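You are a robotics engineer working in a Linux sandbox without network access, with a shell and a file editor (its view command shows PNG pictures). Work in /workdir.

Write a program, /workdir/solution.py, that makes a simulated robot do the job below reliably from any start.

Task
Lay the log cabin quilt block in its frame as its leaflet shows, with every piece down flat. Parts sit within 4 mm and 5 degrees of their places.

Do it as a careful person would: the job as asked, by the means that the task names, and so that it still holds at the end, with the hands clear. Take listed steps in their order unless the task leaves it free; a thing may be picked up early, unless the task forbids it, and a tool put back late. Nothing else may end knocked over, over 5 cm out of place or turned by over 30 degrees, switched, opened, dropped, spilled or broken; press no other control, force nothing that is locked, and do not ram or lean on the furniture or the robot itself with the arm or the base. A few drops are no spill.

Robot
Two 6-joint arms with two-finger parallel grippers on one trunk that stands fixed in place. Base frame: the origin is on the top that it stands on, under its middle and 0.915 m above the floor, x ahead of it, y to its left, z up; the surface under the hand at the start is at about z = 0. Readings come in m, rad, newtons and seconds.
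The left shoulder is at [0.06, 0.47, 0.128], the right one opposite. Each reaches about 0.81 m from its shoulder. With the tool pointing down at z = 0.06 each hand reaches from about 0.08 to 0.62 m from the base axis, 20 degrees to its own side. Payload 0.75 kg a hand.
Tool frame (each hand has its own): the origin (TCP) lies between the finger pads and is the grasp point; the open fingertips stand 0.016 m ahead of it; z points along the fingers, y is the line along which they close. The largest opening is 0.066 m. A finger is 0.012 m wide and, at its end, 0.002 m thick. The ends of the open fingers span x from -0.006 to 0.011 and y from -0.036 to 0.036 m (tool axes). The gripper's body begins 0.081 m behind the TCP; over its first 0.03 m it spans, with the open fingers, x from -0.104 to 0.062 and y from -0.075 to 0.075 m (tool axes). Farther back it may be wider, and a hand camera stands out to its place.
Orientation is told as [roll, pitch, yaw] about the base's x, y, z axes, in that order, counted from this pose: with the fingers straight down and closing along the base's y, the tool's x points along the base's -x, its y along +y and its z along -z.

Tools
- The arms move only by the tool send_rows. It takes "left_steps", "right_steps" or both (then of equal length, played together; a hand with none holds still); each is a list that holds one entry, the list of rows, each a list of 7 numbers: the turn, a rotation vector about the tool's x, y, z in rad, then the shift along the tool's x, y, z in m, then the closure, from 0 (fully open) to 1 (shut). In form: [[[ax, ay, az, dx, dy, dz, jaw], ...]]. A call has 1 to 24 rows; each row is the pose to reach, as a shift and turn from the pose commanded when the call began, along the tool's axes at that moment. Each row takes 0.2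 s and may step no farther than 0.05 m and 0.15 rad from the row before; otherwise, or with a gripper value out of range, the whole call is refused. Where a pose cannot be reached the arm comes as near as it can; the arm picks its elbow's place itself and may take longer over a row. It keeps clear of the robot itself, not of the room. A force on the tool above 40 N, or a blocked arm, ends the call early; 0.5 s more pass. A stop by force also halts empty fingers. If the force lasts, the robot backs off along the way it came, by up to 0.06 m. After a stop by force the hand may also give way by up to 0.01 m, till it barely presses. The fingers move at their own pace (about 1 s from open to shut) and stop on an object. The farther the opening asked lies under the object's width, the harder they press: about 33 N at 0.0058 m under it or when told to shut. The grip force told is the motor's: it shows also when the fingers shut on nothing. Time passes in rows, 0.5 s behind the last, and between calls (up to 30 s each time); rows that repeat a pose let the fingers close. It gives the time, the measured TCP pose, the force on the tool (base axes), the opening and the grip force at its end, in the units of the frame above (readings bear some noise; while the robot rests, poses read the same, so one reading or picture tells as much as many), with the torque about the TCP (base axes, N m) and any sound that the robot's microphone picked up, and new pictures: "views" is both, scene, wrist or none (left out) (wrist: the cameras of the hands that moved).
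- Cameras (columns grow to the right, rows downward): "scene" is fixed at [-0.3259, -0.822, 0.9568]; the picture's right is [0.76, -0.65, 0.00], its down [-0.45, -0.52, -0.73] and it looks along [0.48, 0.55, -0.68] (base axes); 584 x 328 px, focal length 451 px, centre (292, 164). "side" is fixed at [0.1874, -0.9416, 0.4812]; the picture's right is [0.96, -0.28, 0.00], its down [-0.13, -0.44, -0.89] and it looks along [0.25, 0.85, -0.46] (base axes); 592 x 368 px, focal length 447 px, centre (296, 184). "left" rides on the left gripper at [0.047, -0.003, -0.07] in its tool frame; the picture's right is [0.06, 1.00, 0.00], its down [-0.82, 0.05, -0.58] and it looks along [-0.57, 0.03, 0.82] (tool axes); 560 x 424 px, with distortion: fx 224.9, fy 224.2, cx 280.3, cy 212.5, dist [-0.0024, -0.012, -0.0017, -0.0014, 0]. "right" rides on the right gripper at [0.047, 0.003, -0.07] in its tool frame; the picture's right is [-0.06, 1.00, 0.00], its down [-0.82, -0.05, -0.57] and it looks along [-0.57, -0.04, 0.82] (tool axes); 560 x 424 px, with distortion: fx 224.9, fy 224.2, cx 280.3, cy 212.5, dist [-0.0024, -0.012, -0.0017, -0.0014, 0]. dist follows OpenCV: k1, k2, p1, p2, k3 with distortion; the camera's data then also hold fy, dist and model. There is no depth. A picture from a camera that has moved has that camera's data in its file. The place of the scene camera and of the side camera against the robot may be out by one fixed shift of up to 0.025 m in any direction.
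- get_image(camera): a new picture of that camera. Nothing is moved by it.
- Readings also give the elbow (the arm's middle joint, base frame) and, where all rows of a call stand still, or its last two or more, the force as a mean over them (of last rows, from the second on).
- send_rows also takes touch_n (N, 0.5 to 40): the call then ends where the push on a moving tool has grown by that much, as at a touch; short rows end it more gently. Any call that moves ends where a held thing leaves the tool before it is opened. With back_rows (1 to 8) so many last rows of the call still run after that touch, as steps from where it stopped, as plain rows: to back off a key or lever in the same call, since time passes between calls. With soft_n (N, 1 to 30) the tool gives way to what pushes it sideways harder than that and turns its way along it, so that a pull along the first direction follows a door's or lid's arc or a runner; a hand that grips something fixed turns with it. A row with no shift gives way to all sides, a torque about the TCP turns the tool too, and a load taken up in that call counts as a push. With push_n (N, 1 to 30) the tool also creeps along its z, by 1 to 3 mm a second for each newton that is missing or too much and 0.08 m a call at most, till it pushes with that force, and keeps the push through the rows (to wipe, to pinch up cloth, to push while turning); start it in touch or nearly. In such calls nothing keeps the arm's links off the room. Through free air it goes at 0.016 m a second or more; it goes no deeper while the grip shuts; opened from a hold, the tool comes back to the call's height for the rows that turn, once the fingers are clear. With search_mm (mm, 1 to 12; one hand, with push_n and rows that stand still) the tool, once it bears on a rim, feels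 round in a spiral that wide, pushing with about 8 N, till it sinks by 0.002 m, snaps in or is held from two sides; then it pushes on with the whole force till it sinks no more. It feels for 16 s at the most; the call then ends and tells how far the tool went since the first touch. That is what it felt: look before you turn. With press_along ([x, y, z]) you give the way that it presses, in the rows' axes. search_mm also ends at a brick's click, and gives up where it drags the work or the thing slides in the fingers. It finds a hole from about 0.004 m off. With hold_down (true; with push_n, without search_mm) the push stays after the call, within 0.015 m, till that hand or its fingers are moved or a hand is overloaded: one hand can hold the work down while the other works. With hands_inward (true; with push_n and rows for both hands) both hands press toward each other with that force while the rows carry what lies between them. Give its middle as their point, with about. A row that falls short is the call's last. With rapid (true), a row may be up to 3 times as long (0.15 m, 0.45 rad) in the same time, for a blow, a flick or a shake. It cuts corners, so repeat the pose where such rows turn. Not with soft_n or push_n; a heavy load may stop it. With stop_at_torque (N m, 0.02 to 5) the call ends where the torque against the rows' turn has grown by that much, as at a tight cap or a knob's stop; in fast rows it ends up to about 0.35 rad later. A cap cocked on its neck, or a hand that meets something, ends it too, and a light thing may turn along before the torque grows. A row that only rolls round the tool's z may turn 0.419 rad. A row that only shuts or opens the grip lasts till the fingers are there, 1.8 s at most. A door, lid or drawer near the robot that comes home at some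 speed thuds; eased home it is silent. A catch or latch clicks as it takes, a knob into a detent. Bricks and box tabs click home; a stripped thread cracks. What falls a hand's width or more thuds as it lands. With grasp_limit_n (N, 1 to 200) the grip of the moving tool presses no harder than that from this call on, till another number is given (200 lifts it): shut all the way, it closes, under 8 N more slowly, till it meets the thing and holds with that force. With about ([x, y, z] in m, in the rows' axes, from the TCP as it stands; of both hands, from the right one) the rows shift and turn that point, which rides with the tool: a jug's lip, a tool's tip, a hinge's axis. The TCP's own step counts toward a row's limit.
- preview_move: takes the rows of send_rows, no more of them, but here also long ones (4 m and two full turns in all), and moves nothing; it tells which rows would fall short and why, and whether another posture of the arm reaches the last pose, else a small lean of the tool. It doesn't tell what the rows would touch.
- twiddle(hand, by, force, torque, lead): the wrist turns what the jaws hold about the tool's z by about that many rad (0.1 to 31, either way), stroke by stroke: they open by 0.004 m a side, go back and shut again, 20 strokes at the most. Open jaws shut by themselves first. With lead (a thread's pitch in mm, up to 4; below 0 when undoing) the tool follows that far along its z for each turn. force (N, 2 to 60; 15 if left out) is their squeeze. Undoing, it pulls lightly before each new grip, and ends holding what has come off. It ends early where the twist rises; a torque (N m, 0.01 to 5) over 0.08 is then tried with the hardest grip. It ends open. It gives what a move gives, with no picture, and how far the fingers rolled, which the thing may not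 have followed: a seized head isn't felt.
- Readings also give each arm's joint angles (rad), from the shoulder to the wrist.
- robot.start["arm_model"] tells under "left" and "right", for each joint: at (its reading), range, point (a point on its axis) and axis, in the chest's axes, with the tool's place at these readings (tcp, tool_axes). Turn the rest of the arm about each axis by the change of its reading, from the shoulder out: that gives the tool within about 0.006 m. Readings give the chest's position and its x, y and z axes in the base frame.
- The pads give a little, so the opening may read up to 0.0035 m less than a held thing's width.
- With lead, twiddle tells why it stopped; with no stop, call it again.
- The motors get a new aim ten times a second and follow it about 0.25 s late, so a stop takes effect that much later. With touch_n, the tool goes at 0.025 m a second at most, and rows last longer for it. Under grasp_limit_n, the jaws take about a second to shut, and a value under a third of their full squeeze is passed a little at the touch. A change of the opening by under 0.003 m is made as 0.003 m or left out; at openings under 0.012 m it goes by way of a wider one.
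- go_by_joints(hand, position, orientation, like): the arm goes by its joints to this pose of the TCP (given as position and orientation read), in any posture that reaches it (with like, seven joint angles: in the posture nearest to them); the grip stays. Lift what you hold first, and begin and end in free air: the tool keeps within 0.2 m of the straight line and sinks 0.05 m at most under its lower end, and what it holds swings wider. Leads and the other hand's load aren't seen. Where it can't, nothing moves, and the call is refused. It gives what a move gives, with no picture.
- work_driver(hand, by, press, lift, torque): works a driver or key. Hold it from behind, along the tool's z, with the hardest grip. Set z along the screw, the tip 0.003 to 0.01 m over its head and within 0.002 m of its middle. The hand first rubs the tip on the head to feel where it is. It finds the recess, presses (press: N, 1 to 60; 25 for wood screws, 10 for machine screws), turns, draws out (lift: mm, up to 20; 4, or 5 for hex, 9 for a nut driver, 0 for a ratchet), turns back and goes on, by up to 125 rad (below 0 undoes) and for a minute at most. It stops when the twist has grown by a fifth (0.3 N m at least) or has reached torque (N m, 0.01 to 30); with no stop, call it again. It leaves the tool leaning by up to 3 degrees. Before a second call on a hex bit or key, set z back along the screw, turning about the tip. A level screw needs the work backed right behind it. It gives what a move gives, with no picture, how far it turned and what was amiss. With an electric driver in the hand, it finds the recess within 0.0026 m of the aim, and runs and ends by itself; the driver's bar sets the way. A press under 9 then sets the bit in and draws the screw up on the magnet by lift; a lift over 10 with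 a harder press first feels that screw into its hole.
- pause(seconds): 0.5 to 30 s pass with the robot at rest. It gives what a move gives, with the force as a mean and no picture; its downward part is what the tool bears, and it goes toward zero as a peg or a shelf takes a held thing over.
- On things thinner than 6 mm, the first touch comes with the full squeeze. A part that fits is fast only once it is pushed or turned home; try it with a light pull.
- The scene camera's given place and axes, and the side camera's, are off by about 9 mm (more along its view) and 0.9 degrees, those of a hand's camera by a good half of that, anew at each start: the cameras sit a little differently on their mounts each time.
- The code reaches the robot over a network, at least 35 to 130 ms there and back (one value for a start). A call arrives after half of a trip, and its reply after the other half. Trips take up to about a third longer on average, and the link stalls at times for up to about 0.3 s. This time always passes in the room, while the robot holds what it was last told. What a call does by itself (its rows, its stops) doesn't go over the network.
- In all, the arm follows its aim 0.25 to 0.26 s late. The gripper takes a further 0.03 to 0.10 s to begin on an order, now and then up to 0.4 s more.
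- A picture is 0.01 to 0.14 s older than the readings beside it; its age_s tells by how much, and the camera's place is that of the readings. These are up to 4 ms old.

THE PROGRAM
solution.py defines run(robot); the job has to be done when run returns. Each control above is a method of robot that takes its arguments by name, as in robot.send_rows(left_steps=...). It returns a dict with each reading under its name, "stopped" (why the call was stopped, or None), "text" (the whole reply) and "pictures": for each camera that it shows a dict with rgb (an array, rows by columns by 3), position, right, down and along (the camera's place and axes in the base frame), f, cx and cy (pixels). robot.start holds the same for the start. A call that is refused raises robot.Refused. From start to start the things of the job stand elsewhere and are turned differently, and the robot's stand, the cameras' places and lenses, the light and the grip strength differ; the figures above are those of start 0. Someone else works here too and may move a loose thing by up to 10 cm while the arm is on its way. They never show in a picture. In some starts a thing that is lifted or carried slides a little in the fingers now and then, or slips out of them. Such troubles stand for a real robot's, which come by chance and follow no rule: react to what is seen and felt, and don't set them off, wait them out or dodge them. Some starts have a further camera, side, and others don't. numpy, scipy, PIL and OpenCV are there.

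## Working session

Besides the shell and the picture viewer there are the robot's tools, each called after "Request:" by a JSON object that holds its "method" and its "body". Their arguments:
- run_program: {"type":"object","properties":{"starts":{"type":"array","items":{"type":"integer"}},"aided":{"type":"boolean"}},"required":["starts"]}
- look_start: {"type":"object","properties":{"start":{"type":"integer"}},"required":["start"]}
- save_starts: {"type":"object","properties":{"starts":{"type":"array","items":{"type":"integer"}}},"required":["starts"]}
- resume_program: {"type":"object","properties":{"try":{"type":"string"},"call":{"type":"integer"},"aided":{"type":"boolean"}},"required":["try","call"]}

Start 0 reads:
t: 0.0
left_position: [0.2899, 0.0106, 0.2157]
left_orientation: [0.012, 0.009, -0.002]
left_force: [0.2, -0.2, -0.8]
left_wrist_torque: [0.03, -0.02, 0.01]
left_opening: 0.066
left_finger_force: 0.1
left_joint angles: [1.107, 0.649, 0.0, 0.637, 0.002, 1.871, 1.105]
left_elbow: [0.162, 0.2661, 0.331]
right_position: [0.2873, -0.2073, 0.2826]
right_orientation: [-0.007, 0.005, 0.002]
right_force: [-0.1, -0.5, 0.6]
right_wrist_torque: [0.02, 0.01, -0.02]
right_opening: 0.066
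right_finger_force: 0.1
right_joint angles: [0.857, -0.017, 0.0, 1.41, 0.0, 1.759, 0.855]
right_elbow: [0.095, -0.429, 0.429]
chest position: [0.0001, 0.0, 0.1282]
chest axes: [[1.0, -0.0002, 0.0], [0.0002, 1.0, 0.0], [0.0, 0.0, 1.0]]
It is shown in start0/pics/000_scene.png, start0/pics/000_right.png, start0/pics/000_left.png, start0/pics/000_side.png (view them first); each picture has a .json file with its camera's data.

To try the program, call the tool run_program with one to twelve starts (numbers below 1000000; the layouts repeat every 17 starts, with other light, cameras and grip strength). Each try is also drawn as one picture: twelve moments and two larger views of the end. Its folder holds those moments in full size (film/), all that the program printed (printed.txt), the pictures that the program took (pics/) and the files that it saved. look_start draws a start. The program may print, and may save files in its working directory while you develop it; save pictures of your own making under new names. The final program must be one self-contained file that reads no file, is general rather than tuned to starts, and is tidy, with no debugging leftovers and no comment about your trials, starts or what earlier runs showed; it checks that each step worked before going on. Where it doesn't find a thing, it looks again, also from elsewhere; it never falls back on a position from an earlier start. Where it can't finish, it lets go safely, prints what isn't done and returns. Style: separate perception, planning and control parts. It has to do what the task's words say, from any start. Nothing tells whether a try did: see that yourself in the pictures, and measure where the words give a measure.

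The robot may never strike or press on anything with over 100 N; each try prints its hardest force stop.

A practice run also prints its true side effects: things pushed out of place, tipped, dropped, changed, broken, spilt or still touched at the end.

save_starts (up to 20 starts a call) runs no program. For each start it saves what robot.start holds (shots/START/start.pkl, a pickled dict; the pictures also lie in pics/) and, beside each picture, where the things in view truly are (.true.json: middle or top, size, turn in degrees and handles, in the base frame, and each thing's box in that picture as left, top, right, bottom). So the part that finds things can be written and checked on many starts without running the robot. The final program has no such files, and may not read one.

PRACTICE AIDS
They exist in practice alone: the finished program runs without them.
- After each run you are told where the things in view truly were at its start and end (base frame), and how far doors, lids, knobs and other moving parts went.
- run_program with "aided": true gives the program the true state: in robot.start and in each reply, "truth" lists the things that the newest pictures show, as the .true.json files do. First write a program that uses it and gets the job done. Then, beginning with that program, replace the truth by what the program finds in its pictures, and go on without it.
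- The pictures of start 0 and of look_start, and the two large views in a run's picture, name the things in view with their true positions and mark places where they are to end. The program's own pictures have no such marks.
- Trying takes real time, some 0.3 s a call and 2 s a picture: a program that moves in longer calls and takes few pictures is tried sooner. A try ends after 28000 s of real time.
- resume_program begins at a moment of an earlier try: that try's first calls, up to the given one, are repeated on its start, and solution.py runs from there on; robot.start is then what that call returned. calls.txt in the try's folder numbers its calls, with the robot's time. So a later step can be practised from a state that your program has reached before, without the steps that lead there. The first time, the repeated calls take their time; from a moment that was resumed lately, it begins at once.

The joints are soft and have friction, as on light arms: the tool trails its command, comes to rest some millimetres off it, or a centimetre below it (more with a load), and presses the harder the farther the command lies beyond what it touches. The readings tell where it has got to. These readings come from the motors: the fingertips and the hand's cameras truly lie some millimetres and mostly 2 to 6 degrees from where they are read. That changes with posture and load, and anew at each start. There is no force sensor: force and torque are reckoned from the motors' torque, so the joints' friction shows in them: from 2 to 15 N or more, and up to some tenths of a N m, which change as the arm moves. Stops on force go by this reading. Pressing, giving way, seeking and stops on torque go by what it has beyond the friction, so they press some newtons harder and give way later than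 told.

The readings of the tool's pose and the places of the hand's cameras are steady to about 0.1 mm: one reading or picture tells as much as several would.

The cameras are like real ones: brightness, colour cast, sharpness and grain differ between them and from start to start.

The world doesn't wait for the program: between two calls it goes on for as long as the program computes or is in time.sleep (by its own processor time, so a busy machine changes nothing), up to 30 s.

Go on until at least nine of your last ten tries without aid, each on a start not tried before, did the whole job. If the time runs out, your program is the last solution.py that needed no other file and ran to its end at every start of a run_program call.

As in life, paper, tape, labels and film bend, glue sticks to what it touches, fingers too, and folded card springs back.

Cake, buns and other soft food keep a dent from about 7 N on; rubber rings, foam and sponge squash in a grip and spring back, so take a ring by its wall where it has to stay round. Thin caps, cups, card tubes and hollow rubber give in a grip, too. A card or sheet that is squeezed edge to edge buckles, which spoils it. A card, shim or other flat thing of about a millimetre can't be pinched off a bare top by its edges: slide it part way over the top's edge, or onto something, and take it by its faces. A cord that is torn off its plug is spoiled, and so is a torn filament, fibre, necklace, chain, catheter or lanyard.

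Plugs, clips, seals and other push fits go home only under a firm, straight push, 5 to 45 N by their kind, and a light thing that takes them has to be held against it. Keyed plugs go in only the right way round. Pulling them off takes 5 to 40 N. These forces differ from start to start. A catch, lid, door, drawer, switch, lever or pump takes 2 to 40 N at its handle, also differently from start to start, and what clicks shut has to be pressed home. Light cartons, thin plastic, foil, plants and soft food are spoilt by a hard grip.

```bash
cd /workdir; ls -laR . | head -60; cat start0/pics/*.json; nproc; free -g; python3 -V
```

```text
.:
total 16
drwxr-xr-x  4 agent agent 4096 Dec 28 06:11 .
drwxr-xr-x 22 root  root  4096 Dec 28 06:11 ..
drwxr-xr-x  2 agent agent 4096 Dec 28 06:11 pics
drwxr-xr-x  3 agent agent 4096 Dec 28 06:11 start0

./pics:
total 8
drwxr-xr-x 2 agent agent 4096 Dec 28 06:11 .
drwxr-xr-x 4 agent agent 4096 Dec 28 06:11 ..

./start0:
total 12
drwxr-xr-x 3 agent agent 4096 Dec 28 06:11 .
drwxr-xr-x 4 agent agent 4096 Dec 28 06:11 ..
drwxr-xr-x 2 agent agent 4096 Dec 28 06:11 pics

./start0/pics:
total 1600
drwxr-xr-x 2 agent agent   4096 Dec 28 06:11 .
drwxr-xr-x 3 agent agent   4096 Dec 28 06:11 ..
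-rw-r--r-- 1 agent agent    278 Jan  1  1970 000_left.json
-rw-r--r-- 1 agent agent 393560 Jan  1  1970 000_left.png
-rw-r--r-- 1 agent agent    280 Jan  1  1970 000_right.json
-rw-r--r-- 1 agent agent 381216 Jan  1  1970 000_right.png
-rw-r--r-- 1 agent agent    198 Jan  1  1970 000_scene.json
-rw-r--r-- 1 agent agent 409364 Jan  1  1970 000_scene.png
-rw-r--r-- 1 agent agent    199 Jan  1  1970 000_side.json
-rw-r--r-- 1 agent agent 418449 Jan  1  1970 000_side.png
{"position": [0.2422, 0.0074, 0.2864], "right": [-0.0577, 0.9982, 0.0123], "down": [0.8215, 0.0404, 0.5686], "along": [0.5672, 0.0429, -0.8225], "f": 224.9, "cx": 280.3, "cy": 212.5, "fy": 224.2, "dist": [-0.0024, -0.012, -0.0017, -0.0014, 0], "model": "radial", "age_s": 0.043}{"position": [0.2396, -0.2046, 0.3533], "right": [0.0589, 0.9982, -0.0087], "down": [0.8206, -0.0435, 0.5699], "along": [0.5685, -0.0407, -0.8217], "f": 224.9, "cx": 280.3, "cy": 212.5, "fy": 224.2, "dist": [-0.0024, -0.012, -0.0017, -0.0014, 0], "model": "radial", "age_s": 0.03}{"position": [-0.3259, -0.822, 0.9568], "right": [0.7583, -0.6519, 0.0], "down": [-0.4463, -0.5191, -0.729], "along": [0.4752, 0.5528, -0.6845], "f": 450.6, "cx": 292.0, "cy": 164.0, "age_s": 0.032}{"position": [0.1874, -0.9416, 0.4812], "right": [0.9598, -0.2806, 0.0], "down": [-0.1283, -0.4389, -0.8893], "along": [0.2496, 0.8536, -0.4573], "f": 446.7, "cx": 296.0, "cy": 184.0, "age_s": 0.052}2
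               total        used        free      shared  buff/cache   available
Mem:               3           0           3           0           0           3
Swap:              0           0           0
Python 3.13.15
```

View /workdir/start0/pics/000_scene.png

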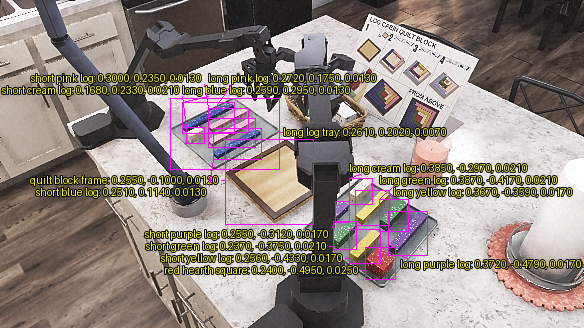

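View /workdir/start0/pics/000_right.png

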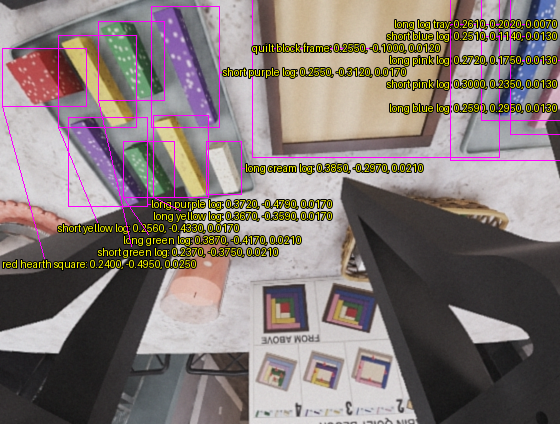

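View /workdir/start0/pics/000_left.png

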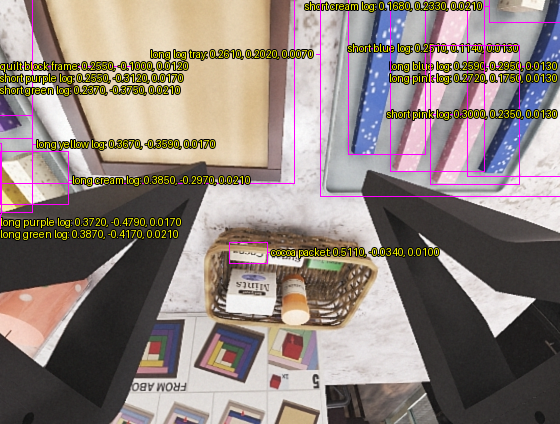

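View /workdir/start0/pics/000_side.png

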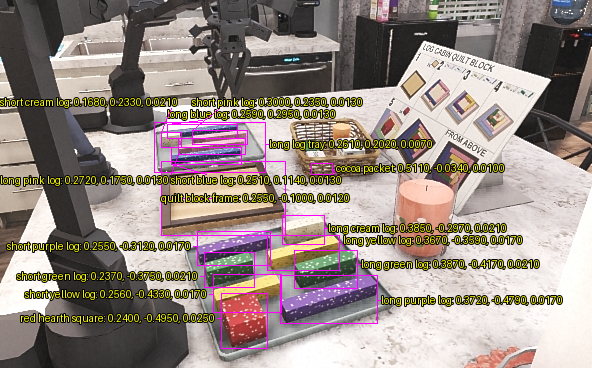

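Request:
{"method": "save_starts", "body": {"starts": [0,1,2,3,4,5,6,7,8,9,10,11,12,13,14,15,16]}}

```text
shots/0: start.pkl, pics/000_scene.true.json, pics/000_right.true.json, pics/000_left.true.json, pics/000_side.true.json
shots/1: start.pkl, pics/000_scene.true.json, pics/000_right.true.json, pics/000_left.true.json, pics/000_side.true.json
shots/2: start.pkl, pics/000_scene.true.json, pics/000_right.true.json, pics/000_left.true.json, pics/000_side.true.json
shots/3: start.pkl, pics/000_scene.true.json, pics/000_right.true.json, pics/000_left.true.json, pics/000_side.true.json
shots/4: start.pkl, pics/000_scene.true.json, pics/000_right.true.json, pics/000_left.true.json, pics/000_side.true.json
shots/5: start.pkl, pics/000_scene.true.json, pics/000_right.true.json, pics/000_left.true.json, pics/000_side.true.json
shots/6: start.pkl, pics/000_scene.true.json, pics/000_right.true.json, pics/000_left.true.json, pics/000_side.true.json
shots/7: start.pkl, pics/000_scene.true.json, pics/000_right.true.json, pics/000_left.true.json, pics/000_side.true.json
shots/8: start.pkl, pics/000_scene.true.json, pics/000_right.true.json, pics/000_left.true.json, pics/000_side.true.json
shots/9: start.pkl, pics/000_scene.true.json, pics/000_right.true.json, pics/000_left.true.json, pics/000_side.true.json
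shots/10: start.pkl, pics/000_scene.true.json, pics/000_right.true.json, pics/000_left.true.json, pics/000_side.true.json
shots/11: start.pkl, pics/000_scene.true.json, pics/000_right.true.json, pics/000_left.true.json, pics/000_side.true.json
shots/12: start.pkl, pics/000_scene.true.json, pics/000_right.true.json, pics/000_left.true.json, pics/000_side.true.json
shots/13: start.pkl, pics/000_scene.true.json, pics/000_right.true.json, pics/000_left.true.json, pics/000_side.true.json
shots/14: start.pkl, pics/000_scene.true.json, pics/000_right.true.json, pics/000_left.true.json, pics/000_side.true.json
shots/15: start.pkl, pics/000_scene.true.json, pics/000_right.true.json, pics/000_left.true.json, pics/000_side.true.json
shots/16: start.pkl, pics/000_scene.true.json, pics/000_right.true.json, pics/000_left.true.json, pics/000_side.true.json
```

```bash
cd /workdir; ls shots/0 shots/0/pics; cat shots/0/pics/000_scene.true.json; echo; python3 -c "
import pickle
s=pickle.load(open('shots/0/start.pkl','rb'))
for k,v in s.items():
    if k=='pictures':
        for c,p in v.items(): print(c,{a:(b if a!='rgb' else b.shape) for a,b in p.items()})
    else: print(k,repr(v))
"; pip list 2>/dev/null
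```

```text
shots/0:
pics
start.pkl

shots/0/pics:
000_left.json
000_left.png
000_left.true.json
000_right.json
000_right.png
000_right.true.json
000_scene.json
000_scene.png
000_scene.true.json
000_side.json
000_side.png
000_side.true.json
{"time_s": 0.0, "things": [{"name": "quilt block frame", "centre": [0.255, -0.1, 0.012], "size": [0.236, 0.236, 0.023], "yaw": -1.0, "tilt": 0, "foot_top_z": [0.0, 0.023], "box": [225, 139, 313, 224]}, {"name": "long blue log", "centre": [0.259, 0.295, 0.013], "size": [0.2, 0.024, 0.015], "yaw": 1.0, "tilt": 0, "foot_top_z": [0.005, 0.02], "box": [182, 102, 234, 133]}, {"name": "short blue log", "centre": [0.251, 0.114, 0.013], "size": [0.174, 0.024, 0.015], "yaw": 1.0, "tilt": 0, "foot_top_z": [0.005, 0.02], "box": [213, 128, 261, 159]}, {"name": "long pink log", "centre": [0.272, 0.175, 0.013], "size": [0.174, 0.024, 0.015], "yaw": 1.0, "tilt": 0, "foot_top_z": [0.005, 0.02], "box": [208, 118, 255, 147]}, {"name": "short pink log", "centre": [0.3, 0.235, 0.013], "size": [0.15, 0.024, 0.015], "yaw": 1.0, "tilt": 0, "foot_top_z": [0.005, 0.02], "box": [208, 108, 248, 132]}, {"name": "long purple log", "centre": [0.372, -0.479, 0.017], "size": [0.15, 0.024, 0.023], "yaw": 7.0, "tilt": 0, "foot_top_z": [0.005, 0.028], "box": [388, 211, 427, 255]}, {"name": "short purple log", "centre": [0.255, -0.312, 0.017], "size": [0.124, 0.024, 0.023], "yaw": 7.0, "tilt": 0, "foot_top_z": [0.005, 0.028], "box": [335, 201, 349, 222]}, {"name": "long yellow log", "centre": [0.367, -0.359, 0.017], "size": [0.124, 0.024, 0.023], "yaw": 7.0, "tilt": 0, "foot_top_z": [0.005, 0.028], "box": [355, 190, 389, 225]}, {"name": "short yellow log", "centre": [0.256, -0.433, 0.017], "size": [0.1, 0.024, 0.023], "yaw": 7.0, "tilt": 0, "foot_top_z": [0.005, 0.028],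 "box": [349, 229, 380, 263]}, {"name": "long green log", "centre": [0.387, -0.417, 0.021], "size": [0.1, 0.024, 0.031], "yaw": 7.0, "tilt": 0, "foot_top_z": [0.005, 0.036], "box": [379, 199, 408, 231]}, {"name": "short green log", "centre": [0.237, -0.375, 0.021], "size": [0.074, 0.024, 0.031], "yaw": 7.0, "tilt": 0, "foot_top_z": [0.005, 0.036], "box": [333, 221, 356, 249]}, {"name": "long cream log", "centre": [0.385, -0.297, 0.021], "size": [0.074, 0.024, 0.031], "yaw": 7.0, "tilt": 0, "foot_top_z": [0.005, 0.036], "box": [349, 178, 372, 204]}, {"name": "short cream log", "centre": [0.168, 0.233, 0.021], "size": [0.05, 0.024, 0.031], "yaw": 1.0, "tilt": 0, "foot_top_z": [0.005, 0.036], "box": [186, 127, 204, 143]}, {"name": "red hearth square", "centre": [0.24, -0.495, 0.025], "size": [0.05, 0.05, 0.039], "yaw": 7.0, "tilt": 0, "foot_top_z": [0.005, 0.044], "box": [365, 247, 395, 279]}, {"name": "long log tray", "centre": [0.261, 0.202, 0.007], "size": [0.26, 0.27, 0.014], "yaw": -89.0, "tilt": 0, "foot_top_z": [0.0, 0.014], "box": [170, 98, 279, 169]}, {"name": "cocoa packet", "centre": [0.511, -0.034, 0.01], "size": [0.062, 0.045, 0.009], "yaw": -98.0, "tilt": 0, "foot_top_z": [0.005, 0.014]}]}
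stopped None
text 't: 0.0\nleft_position: [0.2899, 0.0106, 0.2157]\nleft_orientation: [0.012, 0.009, -0.002]\nleft_force: [0.2, -0.2, -0.8]\nleft_wrist_torque: [0.03, -0.02, 0.01]\nleft_opening: 0.066\nleft_finger_force: 0.1\nleft_joint angles: [1.107, 0.649, 0.0, 0.637, 0.002, 1.871, 1.105]\nleft_elbow: [0.162, 0.2661, 0.331]\nright_position: [0.2873, -0.2073, 0.2826]\nright_orientation: [-0.007, 0.005, 0.002]\nright_force: [-0.1, -0.5, 0.6]\nright_wrist_torque: [0.02, 0.01, -0.02]\nright_opening: 0.066\nright_finger_force: 0.1\nright_joint angles: [0.857, -0.017, 0.0, 1.41, 0.0, 1.759, 0.855]\nright_elbow: [0.095, -0.429, 0.429]\nchest position: [0.0001, 0.0, 0.1282]\nchest axes: [[1.0, -0.0002, 0.0], [0.0002, 1.0, 0.0], [0.0, 0.0, 1.0]]'
t 0.0
left_position [0.2899, 0.0106, 0.2157]
left_orientation [0.012, 0.009, -0.002]
left_force [0.2, -0.2, -0.8]
left_wrist_torque [0.03, -0.02, 0.01]
left_opening 0.066
left_finger_force 0.1
left_joint angles [1.107, 0.649, 0.0, 0.637, 0.002, 1.871, 1.105]
left_elbow [0.162, 0.2661, 0.331]
right_position [0.2873, -0.2073, 0.2826]
right_orientation [-0.007, 0.005, 0.002]
right_force [-0.1, -0.5, 0.6]
right_wrist_torque [0.02, 0.01, -0.02]
right_opening 0.066
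right_finger_force 0.1
right_joint angles [0.857, -0.017, 0.0, 1.41, 0.0, 1.759, 0.855]
right_elbow [0.095, -0.429, 0.429]
chest position [0.0001, 0.0, 0.1282]
chest axes [[1.0, -0.0002, 0.0], [0.0002, 1.0, 0.0], [0.0, 0.0, 1.0]]
scene {'position': array([-0.3259, -0.822 ,  0.9568]), 'right': array([ 0.7583, -0.6519,  0.    ]), 'down': array([-0.4463, -0.5191, -0.729 ]), 'along': array([ 0.4752,  0.5528, -0.6845]), 'f': 450.6, 'cx': 292.0, 'cy': 164.0, 'age_s': 0.032, 'rgb': (328, 584, 3)}
right {'position': array([ 0.2396, -0.2046,  0.3533]), 'right': array([ 0.0589,  0.9982, -0.0087]), 'down': array([ 0.8206, -0.0435,  0.5699]), 'along': array([ 0.5685, -0.0407, -0.8217]), 'f': 224.9, 'cx': 280.3, 'cy': 212.5, 'fy': 224.2, 'dist': array([-0.0024, -0.012 , -0.0017, -0.0014,  0.    ]), 'model': 'radial', 'age_s': 0.03, 'rgb': (424, 560, 3)}
left {'position': array([0.2422, 0.0074, 0.2864]), 'right': array([-0.0577,  0.9982,  0.0123]), 'down': array([0.8215, 0.0404, 0.5686]), 'along': array([ 0.5672,  0.0429, -0.8225]), 'f': 224.9, 'cx': 280.3, 'cy': 212.5, 'fy': 224.2, 'dist': array([-0.0024, -0.012 , -0.0017, -0.0014,  0.    ]), 'model': 'radial', 'age_s': 0.043, 'rgb': (424, 560, 3)}
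side {'position': array([ 0.1874, -0.9416,  0.4812]), 'right': array([ 0.9598, -0.2806,  0.    ]), 'down': array([-0.1283, -0.4389, -0.8893]), 'along': array([ 0.2496,  0.8536, -0.4573]), 'f': 446.7, 'cx': 296.0, 'cy': 184.0, 'age_s': 0.052, 'rgb': (368, 592, 3)}
arm_model {'left': {'at': [1.10636, 0.64856, 0.0, 0.63757, 0.00227, 1.87064, 1.10479], 'range': [[-3.05433, 3.05433], [-1.81514, 1.22173], [0.0, 0.0], [0.03491, 3.10669], [-3.05433, 3.05433], [-1.8326, 2.19911], [-3.05433, 3.05433]], 'point': [[0.06, 0.47, -0.048], [0.06, 0.47, 0.0], [0.06, 0.47, 0.0], [0.1624, 0.2655, 0.2032], [0.2484, 0.0939, 0.2593], [0.2914, 0.0081, 0.2874], [0.2904, 0.0094, 0.1827]], 'axis': [[0.0, 0.0, -1.0], [0.8941, 0.4479, 0.0], [0.0, 0.0, 0.0], [0.8941, 0.4479, 0.0], [-0.4298, 0.8581, -0.2808], [0.8944, 0.4473, -0.0022], [0.0088, -0.0127, 0.9999]], 'slides': [False, False, False, False, False, False, False], 'tcp': [0.2897, 0.0106, 0.0877], 'tool_axes': [[-1.0, 0.0015, 0.008], [0.0016, 0.9999, 0.0127], [-0.008, 0.0127, -0.9999]]}, 'right': {'at': [0.85713, -0.01745, 0.0, 1.40953, 0.00017, 1.75982, 0.85521], 'range': [[-3.05433, 3.05433], [-1.81514, 1.22173], [0.0, 0.0], [0.03491, 3.10669], [-3.05433, 3.05433], [-1.8326, 2.19911], [-3.05433, 3.05433]], 'point': [[0.06, -0.47, -0.048], [0.06, -0.47, 0.0], [0.06, -0.47, 0.0], [0.0955, -0.429, 0.301], [0.2244, -0.2802, 0.3366], [0.2888, -0.2058, 0.3544], [0.2881, -0.2066, 0.2497]], 'axis': [[0.0, 0.0, 1.0], [-0.756, 0.6546, 0.0], [0.0, 0.0, 0.0], [-0.756, 0.6546, 0.0], [0.6442, 0.7439, 0.1779], [-0.756, 0.6546, 0.0002], [-0.0068, -0.0075, -0.9999]], 'slides': [False, False, False, False, False, False, False], 'tcp': [0.2875, -0.2073, 0.1547], 'tool_axes': [[-1.0, -0.0012, 0.006], [-0.0012, 1.0, -0.0075], [-0.006, -0.0075, -1.0]]}}
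```

```bash
cd /workdir; python3 -c "
import cv2,scipy,numpy,PIL;print(cv2.__version__,scipy.__version__,numpy.__version__,PIL.__version__)
import json,glob,pickle
for i in range(17):
    T={}
    for f in glob.glob(f'shots/{i}/pics/*.true.json'):
        for t in json.load(open(f))['things']: T[t['name']]=t
    s=pickle.load(open(f'shots/{i}/start.pkl','rb'))
    print('==',i,list(s['pictures']),s['left_position'],s['right_position'],s['pictures']['scene']['position'],s['arm_model']['left']['point'][1],s['chest position'])
    for n,t in sorted(T.items()): print('  ',n,t['centre'],t['size'],t['yaw'])
" | head -330
mkdir -p v; python3 -c "
import cv2,numpy as np,pickle
for c in ['scene','side']:
  ims=[]
  for i in range(17):
    p=pickle.load(open(f'shots/{i}/start.pkl','rb'))['pictures']
    if c in p:
      im=cv2.resize(p[c]['rgb'][:,:,::-1],(584,340)).copy(); cv2.putText(im,str(i),(5,25),0,1,(0,0,255),2); ims.append(im)
  while len(ims)%9: ims.append(ims[0]*0)
  for k in range(len(ims)//9):
    cv2.imwrite(f'v/{c}{k}.png',np.vstack([np.hstack(ims[k*9+r*3:k*9+r*3+3]) for r in range(3)]))
"
```

```text
4.12.0 1.16.1 2.3.5 12.3.0
== 0 ['scene', 'right', 'left', 'side'] [0.2899, 0.0106, 0.2157] [0.2873, -0.2073, 0.2826] [-0.3259 -0.822   0.9568] [0.06, 0.47, 0.0] [0.0001, 0.0, 0.1282]
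   cocoa packet [0.511, -0.034, 0.01] [0.062, 0.045, 0.009] -98.0
   long blue log [0.259, 0.295, 0.013] [0.2, 0.024, 0.015] 1.0
   long cream log [0.385, -0.297, 0.021] [0.074, 0.024, 0.031] 7.0
   long green log [0.387, -0.417, 0.021] [0.1, 0.024, 0.031] 7.0
   long log tray [0.261, 0.202, 0.007] [0.26, 0.27, 0.014] -89.0
   long pink log [0.272, 0.175, 0.013] [0.174, 0.024, 0.015] 1.0
   long purple log [0.372, -0.479, 0.017] [0.15, 0.024, 0.023] 7.0
   long yellow log [0.367, -0.359, 0.017] [0.124, 0.024, 0.023] 7.0
   quilt block frame [0.255, -0.1, 0.012] [0.236, 0.236, 0.023] -1.0
   red hearth square [0.24, -0.495, 0.025] [0.05, 0.05, 0.039] 7.0
   short blue log [0.251, 0.114, 0.013] [0.174, 0.024, 0.015] 1.0
   short cream log [0.168, 0.233, 0.021] [0.05, 0.024, 0.031] 1.0
   short green log [0.237, -0.375, 0.021] [0.074, 0.024, 0.031] 7.0
   short pink log [0.3, 0.235, 0.013] [0.15, 0.024, 0.015] 1.0
   short purple log [0.255, -0.312, 0.017] [0.124, 0.024, 0.023] 7.0
   short yellow log [0.256, -0.433, 0.017] [0.1, 0.024, 0.023] 7.0
== 1 ['scene', 'right', 'left', 'side'] [0.352, 0.0444, 0.2162] [0.2873, -0.2069, 0.2816] [ 0.0416 -0.53    0.93  ] [0.06, 0.47, 0.0] [-0.0, -0.0001, 0.128]
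   cocoa packet [0.511, -0.034, 0.01] [0.062, 0.045, 0.009] -98.0
   long blue log [0.243, 0.298, 0.013] [0.2, 0.024, 0.015] 1.0
   long cream log [0.413, -0.324, 0.021] [0.074, 0.024, 0.031] -1.0
   long green log [0.398, -0.444, 0.021] [0.1, 0.024, 0.031] -1.0
   long pink log [0.256, 0.178, 0.013] [0.174, 0.024, 0.015] 1.0
   long purple log [0.374, -0.503, 0.017] [0.15, 0.024, 0.023] -1.0
   long yellow log [0.387, -0.384, 0.017] [0.124, 0.024, 0.023] -1.0
   quilt block frame [0.287, -0.096, 0.012] [0.236, 0.236, 0.023] -9.0
   red hearth square [0.241, -0.501, 0.025] [0.05, 0.05, 0.039] -1.0
   short blue log [0.236, 0.118, 0.013] [0.174, 0.024, 0.015] 1.0
   short cream log [0.153, 0.236, 0.021] [0.05, 0.024, 0.031] 1.0
   short green log [0.256, -0.381, 0.021] [0.074, 0.024, 0.031] -1.0
   short pink log [0.285, 0.239, 0.013] [0.15, 0.024, 0.015] 1.0
   short purple log [0.282, -0.322, 0.017] [0.124, 0.024, 0.023] -1.0
   short yellow log [0.266, -0.441, 0.017] [0.1, 0.024, 0.023] -1.0
   sugar packet [0.52, 0.031, 0.01] [0.062, 0.045, 0.009] -98.0
== 2 ['scene', 'right', 'left', 'side'] [0.2902, -0.0051, 0.2155] [0.3476, -0.3174, 0.2548] [ 0.113  -0.7839  0.7617] [0.06, 0.47, 0.0] [-0.0001, 0.0001, 0.1281]
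   cocoa packet [0.511, -0.034, 0.01] [0.062, 0.045, 0.009] -98.0
   long blue log [0.255, 0.303, 0.013] [0.2, 0.024, 0.015] -10.0
   long cream log [0.364, -0.306, 0.021] [0.074, 0.024, 0.031] 11.0
   long green log [0.376, -0.426, 0.021] [0.1, 0.024, 0.031] 11.0
   long pink log [0.243, 0.184, 0.013] [0.174, 0.024, 0.015] -10.0
   long purple log [0.366, -0.49, 0.017] [0.15, 0.024, 0.023] 11.0
   long yellow log [0.352, -0.37, 0.017] [0.124, 0.024, 0.023] 11.0
   quilt block frame [0.213, -0.119, 0.012] [0.236, 0.236, 0.023] -88.0
   red hearth square [0.235, -0.516, 0.025] [0.05, 0.05, 0.039] 11.0
   short blue log [0.21, 0.129, 0.013] [0.174, 0.024, 0.015] -10.0
   short cream log [0.153, 0.261, 0.021] [0.05, 0.024, 0.031] -10.0
   short green log [0.223, -0.396, 0.021] [0.074, 0.024, 0.031] 11.0
   short log tray [0.306, -0.413, 0.007] [0.26, 0.27, 0.014] -79.0
   short pink log [0.283, 0.237, 0.013] [0.15, 0.024, 0.015] -10.0
   short purple log [0.236, -0.333, 0.017] [0.124, 0.024, 0.023] 11.0
   short yellow log [0.247, -0.453, 0.017] [0.1, 0.024, 0.023] 11.0
== 3 ['scene', 'right', 'left', 'side'] [0.2903, -0.0043, 0.2156] [0.2823, -0.2143, 0.3269] [-0.3706  0.6533  0.918 ] [0.06, 0.47, 0.0] [0.0001, -0.0001, 0.128]
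   cocoa packet [0.511, -0.034, 0.01] [0.062, 0.045, 0.009] -98.0
   long blue log [0.243, 0.31, 0.013] [0.2, 0.024, 0.015] 10.0
   long cream log [0.425, -0.332, 0.021] [0.074, 0.024, 0.031] -6.0
   long green log [0.401, -0.45, 0.021] [0.1, 0.024, 0.031] -6.0
   long log tray [0.259, 0.218, 0.007] [0.26, 0.27, 0.014] -80.0
   long pink log [0.274, 0.194, 0.013] [0.174, 0.024, 0.015] 10.0
   long purple log [0.371, -0.507, 0.017] [0.15, 0.024, 0.023] -6.0
   long yellow log [0.394, -0.389, 0.017] [0.124, 0.024, 0.023] -6.0
   quilt block frame [0.291, -0.122, 0.012] [0.236, 0.236, 0.023] -89.0
   red hearth square [0.239, -0.493, 0.025] [0.05, 0.05, 0.039] -6.0
   short blue log [0.262, 0.131, 0.013] [0.174, 0.024, 0.015] 10.0
   short cream log [0.163, 0.235, 0.021] [0.05, 0.024, 0.031] 10.0
   short green log [0.264, -0.375, 0.021] [0.074, 0.024, 0.031] -6.0
   short pink log [0.293, 0.258, 0.013] [0.15, 0.024, 0.015] 10.0
   short purple log [0.295, -0.318, 0.017] [0.124, 0.024, 0.023] -6.0
   short yellow log [0.269, -0.436, 0.017] [0.1, 0.024, 0.023] -6.0
== 4 ['scene', 'right', 'left', 'side'] [0.29, 0.014, 0.215] [0.375, -0.265, 0.2522] [-0.3312  0.7728  0.7912] [0.06, 0.47, 0.0] [0.0001, 0.0002, 0.128]
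   long blue log [0.267, 0.321, 0.013] [0.2, 0.024, 0.015] 0.0
   long cream log [0.387, -0.299, 0.021] [0.074, 0.024, 0.031] 10.0
   long green log [0.396, -0.419, 0.021] [0.1, 0.024, 0.031] 10.0
   long log tray [0.268, 0.228, 0.007] [0.26, 0.27, 0.014] -90.0
   long pink log [0.278, 0.201, 0.013] [0.174, 0.024, 0.015] 0.0
   long purple log [0.383, -0.482, 0.017] [0.15, 0.024, 0.023] 10.0
   long yellow log [0.373, -0.362, 0.017] [0.124, 0.024, 0.023] 10.0
   quilt block frame [0.244, -0.083, 0.012] [0.236, 0.236, 0.023] -96.0
   red hearth square [0.252, -0.505, 0.025] [0.05, 0.05, 0.039] 10.0
   short blue log [0.256, 0.141, 0.013] [0.174, 0.024, 0.015] 0.0
   short cream log [0.176, 0.26, 0.021] [0.05, 0.024, 0.031] 0.0
   short green log [0.244, -0.384, 0.021] [0.074, 0.024, 0.031] 10.0
   short log tray [0.326, -0.404, 0.007] [0.26, 0.27, 0.014] -80.0
   short pink log [0.308, 0.261, 0.013] [0.15, 0.024, 0.015] 0.0
   short purple log [0.258, -0.321, 0.017] [0.124, 0.024, 0.023] 10.0
   short yellow log [0.266, -0.442, 0.017] [0.1, 0.024, 0.023] 10.0
== 5 ['scene', 'right', 'left', 'side'] [0.2892, 0.021, 0.2154] [0.3464, -0.2865, 0.2183] [-0.0678 -0.7995  1.1044] [0.06, 0.47, 0.0] [-0.0001, -0.0, 0.1279]
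   long blue log [0.237, 0.292, 0.013] [0.2, 0.024, 0.015] 3.0
   long cream log [0.417, -0.264, 0.021] [0.074, 0.024, 0.031] 1.0
   long green log [0.408, -0.384, 0.021] [0.1, 0.024, 0.031] 1.0
   long log tray [0.242, 0.199, 0.007] [0.26, 0.27, 0.014] -87.0
   long pink log [0.253, 0.173, 0.013] [0.174, 0.024, 0.015] 3.0
   long purple log [0.387, -0.445, 0.017] [0.15, 0.024, 0.023] 1.0
   long yellow log [0.394, -0.324, 0.017] [0.124, 0.024, 0.023] 1.0
   quilt block frame [0.27, -0.075, 0.012] [0.236, 0.236, 0.023] -89.0
   red hearth square [0.254, -0.448, 0.025] [0.05, 0.05, 0.039] 1.0
   short blue log [0.234, 0.111, 0.013] [0.174, 0.024, 0.015] 3.0
   short cream log [0.148, 0.227, 0.021] [0.05, 0.024, 0.031] 3.0
   short green log [0.263, -0.328, 0.021] [0.074, 0.024, 0.031] 1.0
   short log tray [0.341, -0.359, 0.007] [0.26, 0.27, 0.014] -89.0
   short pink log [0.28, 0.234, 0.013] [0.15, 0.024, 0.015] 3.0
   short purple log [0.286, -0.267, 0.017] [0.124, 0.024, 0.023] 1.0
   short yellow log [0.276, -0.387, 0.017] [0.1, 0.024, 0.023] 1.0
== 6 ['scene', 'right', 'left', 'side'] [0.2901, 0.0089, 0.2162] [0.3163, -0.2734, 0.2724] [ 0.0895 -0.6469  0.8709] [0.06, 0.47, 0.0] [-0.0, 0.0, 0.128]
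   long blue log [0.275, 0.294, 0.013] [0.2, 0.024, 0.015] 1.0
   long cream log [0.407, -0.308, 0.021] [0.074, 0.024, 0.031] 10.0
   long green log [0.417, -0.428, 0.021] [0.1, 0.024, 0.031] 10.0
   long log tray [0.276, 0.201, 0.007] [0.26, 0.27, 0.014] -89.0
   long pink log [0.287, 0.174, 0.013] [0.174, 0.024, 0.015] 1.0
   long purple log [0.405, -0.491, 0.017] [0.15, 0.024, 0.023] 10.0
   long yellow log [0.393, -0.372, 0.017] [0.124, 0.024, 0.023] 10.0
   quilt block frame [0.262, -0.09, 0.012] [0.236, 0.236, 0.023] 10.0
   red hearth square [0.274, -0.515, 0.025] [0.05, 0.05, 0.039] 10.0
   short blue log [0.266, 0.114, 0.013] [0.174, 0.024, 0.015] 1.0
   short cream log [0.184, 0.232, 0.021] [0.05, 0.024, 0.031] 1.0
   short green log [0.264, -0.395, 0.021] [0.074, 0.024, 0.031] 10.0
   short log tray [0.347, -0.413, 0.007] [0.26, 0.27, 0.014] -80.0
   short pink log [0.316, 0.234, 0.013] [0.15, 0.024, 0.015] 1.0
   short purple log [0.278, -0.331, 0.017] [0.124, 0.024, 0.023] 10.0
   short yellow log [0.287, -0.452, 0.017] [0.1, 0.024, 0.023] 10.0
== 7 ['scene', 'right', 'left', 'side'] [0.3511, 0.0471, 0.2146] [0.2944, -0.1973, 0.2956] [-0.1625 -0.6687  0.6417] [0.06, 0.47, 0.0] [-0.0, 0.0, 0.1278]
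   cocoa packet [0.511, -0.034, 0.01] [0.062, 0.045, 0.009] -98.0
   long blue log [0.279, 0.321, 0.013] [0.2, 0.024, 0.015] -5.0
   long cream log [0.428, -0.313, 0.021] [0.074, 0.024, 0.031] -12.0
   long green log [0.392, -0.428, 0.021] [0.1, 0.024, 0.031] -12.0
   long pink log [0.279, 0.2, 0.013] [0.174, 0.024, 0.015] -5.0
   long purple log [0.357, -0.482, 0.017] [0.15, 0.024, 0.023] -12.0
   long yellow log [0.391, -0.366, 0.017] [0.124, 0.024, 0.023] -12.0
   quilt block frame [0.246, -0.075, 0.012] [0.236, 0.236, 0.023] -92.0
   red hearth square [0.227, -0.455, 0.025] [0.05, 0.05, 0.039] -12.0
   short blue log [0.252, 0.142, 0.013] [0.174, 0.024, 0.015] -5.0
   short cream log [0.182, 0.268, 0.021] [0.05, 0.024, 0.031] -5.0
   short green log [0.263, -0.34, 0.021] [0.074, 0.024, 0.031] -12.0
   short pink log [0.314, 0.258, 0.013] [0.15, 0.024, 0.015] -5.0
   short purple log [0.3, -0.286, 0.017] [0.124, 0.024, 0.023] -12.0
   short yellow log [0.263, -0.401, 0.017] [0.1, 0.024, 0.023] -12.0
   sugar packet [0.52, 0.031, 0.01] [0.062, 0.045, 0.009] -98.0
== 8 ['scene', 'right', 'left', 'side'] [0.3484, 0.0635, 0.2155] [0.3704, -0.2759, 0.2507] [ 0.0738 -0.5924  0.8935] [0.06, 0.47, 0.0] [-0.0, -0.0, 0.1281]
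   long blue log [0.28, 0.31, 0.013] [0.2, 0.024, 0.015] 1.0
   long cream log [0.371, -0.278, 0.021] [0.074, 0.024, 0.031] 18.0
   long green log [0.397, -0.396, 0.021] [0.1, 0.024, 0.031] 18.0
   long log tray [0.282, 0.217, 0.007] [0.26, 0.27, 0.014] -89.0
   long pink log [0.293, 0.19, 0.013] [0.174, 0.024, 0.015] 1.0
   long purple log [0.394, -0.46, 0.017] [0.15, 0.024, 0.023] 18.0
   long yellow log [0.366, -0.343, 0.017] [0.124, 0.024, 0.023] 18.0
   quilt block frame [0.24, -0.078, 0.012] [0.236, 0.236, 0.023] -94.0
   red hearth square [0.268, -0.502, 0.025] [0.05, 0.05, 0.039] 18.0
   short blue log [0.272, 0.129, 0.013] [0.174, 0.024, 0.015] 1.0
   short cream log [0.19, 0.248, 0.021] [0.05, 0.024, 0.031] 1.0
   short green log [0.242, -0.384, 0.021] [0.074, 0.024, 0.031] 18.0
   short pink log [0.322, 0.251, 0.013] [0.15, 0.024, 0.015] 1.0
   short purple log [0.247, -0.319, 0.017] [0.124, 0.024, 0.023] 18.0
   short yellow log [0.272, -0.437, 0.017] [0.1, 0.024, 0.023] 18.0
   sugar packet [0.52, 0.031, 0.01] [0.062, 0.045, 0.009] -98.0
== 9 ['scene', 'right', 'left', 'side'] [0.2901, -0.0076, 0.2158] [0.3386, -0.399, 0.2923] [-0.3525  0.7475  0.7795] [0.06, 0.47, 0.0] [-0.0002, -0.0001, 0.1281]
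   long blue log [0.246, 0.292, 0.013] [0.2, 0.024, 0.015] 1.0
   long cream log [0.383, -0.326, 0.021] [0.074, 0.024, 0.031] 3.0
   long green log [0.377, -0.446, 0.021] [0.1, 0.024, 0.031] 3.0
   long log tray [0.248, 0.199, 0.007] [0.26, 0.27, 0.014] -89.0
   long pink log [0.258, 0.172, 0.013] [0.174, 0.024, 0.015] 1.0
   long purple log [0.356, -0.507, 0.017] [0.15, 0.024, 0.023] 3.0
   long yellow log [0.361, -0.387, 0.017] [0.124, 0.024, 0.023] 3.0
   quilt block frame [0.243, -0.129, 0.012] [0.236, 0.236, 0.023] 7.0
   red hearth square [0.224, -0.513, 0.025] [0.05, 0.05, 0.039] 3.0
   short blue log [0.237, 0.112, 0.013] [0.174, 0.024, 0.015] 1.0
   short cream log [0.155, 0.23, 0.021] [0.05, 0.024, 0.031] 1.0
   short green log [0.23, -0.393, 0.021] [0.074, 0.024, 0.031] 3.0
   short log tray [0.31, -0.422, 0.007] [0.26, 0.27, 0.014] -87.0
   short pink log [0.287, 0.233, 0.013] [0.15, 0.024, 0.015] 1.0
   short purple log [0.252, -0.332, 0.017] [0.124, 0.024, 0.023] 3.0
   short yellow log [0.245, -0.452, 0.017] [0.1, 0.024, 0.023] 3.0
== 10 ['scene', 'right', 'left', 'side'] [0.3412, 0.096, 0.2164] [0.3589, -0.215, 0.2176] [-0.1494  0.4098  0.7638] [0.06, 0.47, 0.0] [-0.0, 0.0, 0.1281]
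   long blue log [0.26, 0.327, 0.013] [0.2, 0.024, 0.015] -8.0
   long cream log [0.411, -0.242, 0.021] [0.074, 0.024, 0.031] 1.0
   long green log [0.4, -0.362, 0.021] [0.1, 0.024, 0.031] 1.0
   long log tray [0.247, 0.234, 0.007] [0.26, 0.27, 0.014] -98.0
   long pink log [0.253, 0.206, 0.013] [0.174, 0.024, 0.015] -8.0
   long purple log [0.378, -0.422, 0.017] [0.15, 0.024, 0.023] 1.0
   long yellow log [0.387, -0.302, 0.017] [0.124, 0.024, 0.023] 1.0
   quilt block frame [0.219, -0.059, 0.012] [0.236, 0.236, 0.023] -179.0
   red hearth square [0.245, -0.424, 0.025] [0.05, 0.05, 0.039] 1.0
   short blue log [0.223, 0.15, 0.013] [0.174, 0.024, 0.015] -8.0
   short cream log [0.161, 0.28, 0.021] [0.05, 0.024, 0.031] -8.0
   short green log [0.256, -0.303, 0.021] [0.074, 0.024, 0.031] 1.0
   short log tray [0.334, -0.336, 0.007] [0.26, 0.27, 0.014] -89.0
   short pink log [0.292, 0.262, 0.013] [0.15, 0.024, 0.015] -8.0
   short purple log [0.28, -0.243, 0.017] [0.124, 0.024, 0.023] 1.0
   short yellow log [0.268, -0.363, 0.017] [0.1, 0.024, 0.023] 1.0
== 11 ['scene', 'right', 'left', 'side'] [0.3509, 0.0511, 0.2145] [0.3288, -0.2596, 0.2898] [-0.1439  0.3989  0.7703] [0.06, 0.47, 0.0] [0.0002, 0.0001, 0.1281]
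   cocoa packet [0.511, -0.034, 0.01] [0.062, 0.045, 0.009] -98.0
   long blue log [0.252, 0.3, 0.013] [0.2, 0.024, 0.015] -5.0
   long cream log [0.355, -0.282, 0.021] [0.074, 0.024, 0.031] 23.0
   long green log [0.391, -0.398, 0.021] [0.1, 0.024, 0.031] 23.0
   long pink log [0.251, 0.18, 0.013] [0.174, 0.024, 0.015] -5.0
   long purple log [0.393, -0.462, 0.017] [0.15, 0.024, 0.023] 23.0
   long yellow log [0.356, -0.347, 0.017] [0.124, 0.024, 0.023] 23.0
   quilt block frame [0.226, -0.076, 0.012] [0.236, 0.236, 0.023] -93.0
   red hearth square [0.271, -0.514, 0.025] [0.05, 0.05, 0.039] 23.0
   short blue log [0.223, 0.122, 0.013] [0.174, 0.024, 0.015] -5.0
   short cream log [0.155, 0.249, 0.021] [0.05, 0.024, 0.031] -5.0
   short green log [0.235, -0.398, 0.021] [0.074, 0.024, 0.031] 23.0
   short pink log [0.286, 0.237, 0.013] [0.15, 0.024, 0.015] -5.0
   short purple log [0.235, -0.333, 0.017] [0.124, 0.024, 0.023] 23.0
   short yellow log [0.269, -0.449, 0.017] [0.1, 0.024, 0.023] 23.0
   sugar packet [0.52, 0.031, 0.01] [0.062, 0.045, 0.009] -98.0
== 12 ['scene', 'right', 'left', 'side'] [0.353, 0.0322, 0.2153] [0.3154, -0.2749, 0.3216] [ 0.1092 -0.9456  1.0567] [0.06, 0.47, 0.0] [-0.0, -0.0001, 0.128]
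   cocoa packet [0.511, -0.034, 0.01] [0.062, 0.045, 0.009] -98.0
   long blue log [0.292, 0.309, 0.013] [0.2, 0.024, 0.015] -8.0
   long cream log [0.387, -0.309, 0.021] [0.074, 0.024, 0.031] -1.0
   long green log [0.373, -0.429, 0.021] [0.1, 0.024, 0.031] -1.0
   long pink log [0.285, 0.189, 0.013] [0.174, 0.024, 0.015] -8.0
   long purple log [0.349, -0.489, 0.017] [0.15, 0.024, 0.023] -1.0
   long yellow log [0.361, -0.369, 0.017] [0.124, 0.024, 0.023] -1.0
   quilt block frame [0.283, -0.09, 0.012] [0.236, 0.236, 0.023] -101.0
   red hearth square [0.216, -0.487, 0.025] [0.05, 0.05, 0.039] -1.0
   short blue log [0.255, 0.132, 0.013] [0.174, 0.024, 0.015] -8.0
   short cream log [0.192, 0.262, 0.021] [0.05, 0.024, 0.031] -8.0
   short green log [0.23, -0.367, 0.021] [0.074, 0.024, 0.031] -1.0
   short pink log [0.323, 0.244, 0.013] [0.15, 0.024, 0.015] -8.0
   short purple log [0.256, -0.307, 0.017] [0.124, 0.024, 0.023] -1.0
   short yellow log [0.241, -0.427, 0.017] [0.1, 0.024, 0.023] -1.0
   sugar packet [0.52, 0.031, 0.01] [0.062, 0.045, 0.009] -98.0
== 13 ['scene', 'right', 'left', 'side'] [0.3524, 0.0356, 0.2143] [0.3479, -0.2746, 0.2173] [-0.0845  0.4181  0.7738] [0.06, 0.47, 0.0] [-0.0001, 0.0001, 0.1281]
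   long blue log [0.26, 0.294, 0.013] [0.2, 0.024, 0.015] 7.0
   long cream log [0.375, -0.271, 0.021] [0.074, 0.024, 0.031] 1.0
   long green log [0.366, -0.391, 0.021] [0.1, 0.024, 0.031] 1.0
   long pink log [0.284, 0.176, 0.013] [0.174, 0.024, 0.015] 7.0
   long purple log [0.345, -0.452, 0.017] [0.15, 0.024, 0.023] 1.0
   long yellow log [0.352, -0.332, 0.017] [0.124, 0.024, 0.023] 1.0
   quilt block frame [0.294, -0.08, 0.012] [0.236, 0.236, 0.023] -92.0
   red hearth square [0.212, -0.455, 0.025] [0.05, 0.05, 0.039] 1.0
   short blue log [0.269, 0.114, 0.013] [0.174, 0.024, 0.015] 7.0
   short cream log [0.176, 0.224, 0.021] [0.05, 0.024, 0.031] 7.0
   short green log [0.221, -0.335, 0.021] [0.074, 0.024, 0.031] 1.0
   short log tray [0.3, -0.366, 0.007] [0.26, 0.27, 0.014] -89.0
   short pink log [0.307, 0.239, 0.013] [0.15, 0.024, 0.015] 7.0
   short purple log [0.244, -0.274, 0.017] [0.124, 0.024, 0.023] 1.0
   short yellow log [0.234, -0.395, 0.017] [0.1, 0.024, 0.023] 1.0
   sugar packet [0.52, 0.031, 0.01] [0.062, 0.045, 0.009] -98.0
== 14 ['scene', 'right', 'left', 'side'] [0.3511, 0.0486, 0.2161] [0.2709, -0.2285, 0.3192] [-0.2439  0.4423  1.1632] [0.06, 0.47, 0.0] [0.0, 0.0001, 0.1281]
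   cocoa packet [0.511, -0.034, 0.01] [0.062, 0.045, 0.009] -98.0
   long blue log [0.255, 0.301, 0.013] [0.2, 0.024, 0.015] -11.0
   long cream log [0.395, -0.303, 0.021] [0.074, 0.024, 0.031] 7.0
   long green log [0.397, -0.423, 0.021] [0.1, 0.024, 0.031] 7.0
   long pink log [0.243, 0.182, 0.013] [0.174, 0.024, 0.015] -11.0
   long purple log [0.382, -0.486, 0.017] [0.15, 0.024, 0.023] 7.0
   long yellow log [0.377, -0.365, 0.017] [0.124, 0.024, 0.023] 7.0
   quilt block frame [0.247, -0.1, 0.012] [0.236, 0.236, 0.023] 169.0
   red hearth square [0.25, -0.502, 0.025] [0.05, 0.05, 0.039] 7.0
   short blue log [0.21, 0.127, 0.013] [0.174, 0.024, 0.015] -11.0
   short cream log [0.154, 0.26, 0.021] [0.05, 0.024, 0.031] -11.0
   short green log [0.247, -0.381, 0.021] [0.074, 0.024, 0.031] 7.0
   short pink log [0.283, 0.235, 0.013] [0.15, 0.024, 0.015] -11.0
   short purple log [0.265, -0.319, 0.017] [0.124, 0.024, 0.023] 7.0
   short yellow log [0.266, -0.439, 0.017] [0.1, 0.024, 0.023] 7.0
   sugar packet [0.52, 0.031, 0.01] [0.062, 0.045, 0.009] -98.0
== 15 ['scene', 'right', 'left', 'side'] [0.3472, 0.0701, 0.2142] [0.328, -0.2602, 0.2939] [-0.3322  1.0796  1.1436] [0.06, 0.47, 0.0] [-0.0001, -0.0002, 0.128]
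   long blue log [0.241, 0.316, 0.013] [0.2, 0.024, 0.015] 2.0
   long cream log [0.427, -0.261, 0.021] [0.074, 0.024, 0.031] 1.0
   long green log [0.416, -0.381, 0.021] [0.1, 0.024, 0.031] 1.0
   long pink log [0.255, 0.196, 0.013] [0.174, 0.024, 0.015] 2.0
   long purple log [0.394, -0.442, 0.017] [0.15, 0.024, 0.023] 1.0
   long yellow log [0.402, -0.321, 0.017] [0.124, 0.024, 0.023] 1.0
   mint tea packet [0.529, 0.1, 0.01] [0.062, 0.045, 0.009] -98.0
   quilt block frame [0.244, -0.08, 0.012] [0.236, 0.236, 0.023] -86.0
   red hearth square [0.261, -0.443, 0.025] [0.05, 0.05, 0.039] 1.0
   short blue log [0.235, 0.135, 0.013] [0.174, 0.024, 0.015] 2.0
   short cream log [0.151, 0.252, 0.021] [0.05, 0.024, 0.031] 2.0
   short green log [0.271, -0.323, 0.021] [0.074, 0.024, 0.031] 1.0
   short pink log [0.283, 0.257, 0.013] [0.15, 0.024, 0.015] 2.0
   short purple log [0.296, -0.262, 0.017] [0.124, 0.024, 0.023] 1.0
   short yellow log [0.284, -0.383, 0.017] [0.1, 0.024, 0.023] 1.0
   sugar packet [0.52, 0.031, 0.01] [0.062, 0.045, 0.009] -98.0
== 16 ['scene', 'right', 'left', 'side'] [0.3481, 0.0688, 0.2448] [0.4267, -0.3802, 0.2532] [ 0.1335 -0.6853  0.8626] [0.06, 0.47, 0.0] [0.0001, -0.0, 0.1281]
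   jar candle [0.58, -0.377, 0.073] [0.1, 0.1, 0.145] -90.0
   long blue log [0.232, 0.321, 0.013] [0.2, 0.024, 0.015] 14.0
   long cream log [0.394, -0.297, 0.021] [0.074, 0.024, 0.031] 8.0
   long green log [0.399, -0.417, 0.021] [0.1, 0.024, 0.031] 8.0
   long pink log [0.271, 0.207, 0.013] [0.174, 0.024, 0.015] 14.0
   long purple log [0.385, -0.48, 0.017] [0.15, 0.024, 0.023] 8.0
   long yellow log [0.378, -0.36, 0.017] [0.124, 0.024, 0.023] 8.0
   quilt block frame [0.217, -0.081, 0.012] [0.236, 0.236, 0.023] -99.0
   red hearth square [0.254, -0.499, 0.025] [0.05, 0.05, 0.039] 8.0
   short blue log [0.264, 0.143, 0.013] [0.174, 0.024, 0.015] 14.0
   short cream log [0.157, 0.241, 0.021] [0.05, 0.024, 0.031] 14.0
   short green log [0.248, -0.379, 0.021] [0.074, 0.024, 0.031] 8.0
   short log tray [0.33, -0.4, 0.007] [0.26, 0.27, 0.014] -82.0
   short pink log [0.286, 0.272, 0.013] [0.15, 0.024, 0.015] 14.0
   short purple log [0.264, -0.316, 0.017] [0.124, 0.024, 0.023] 8.0
   short yellow log [0.269, -0.436, 0.017] [0.1, 0.024, 0.023] 8.0
```

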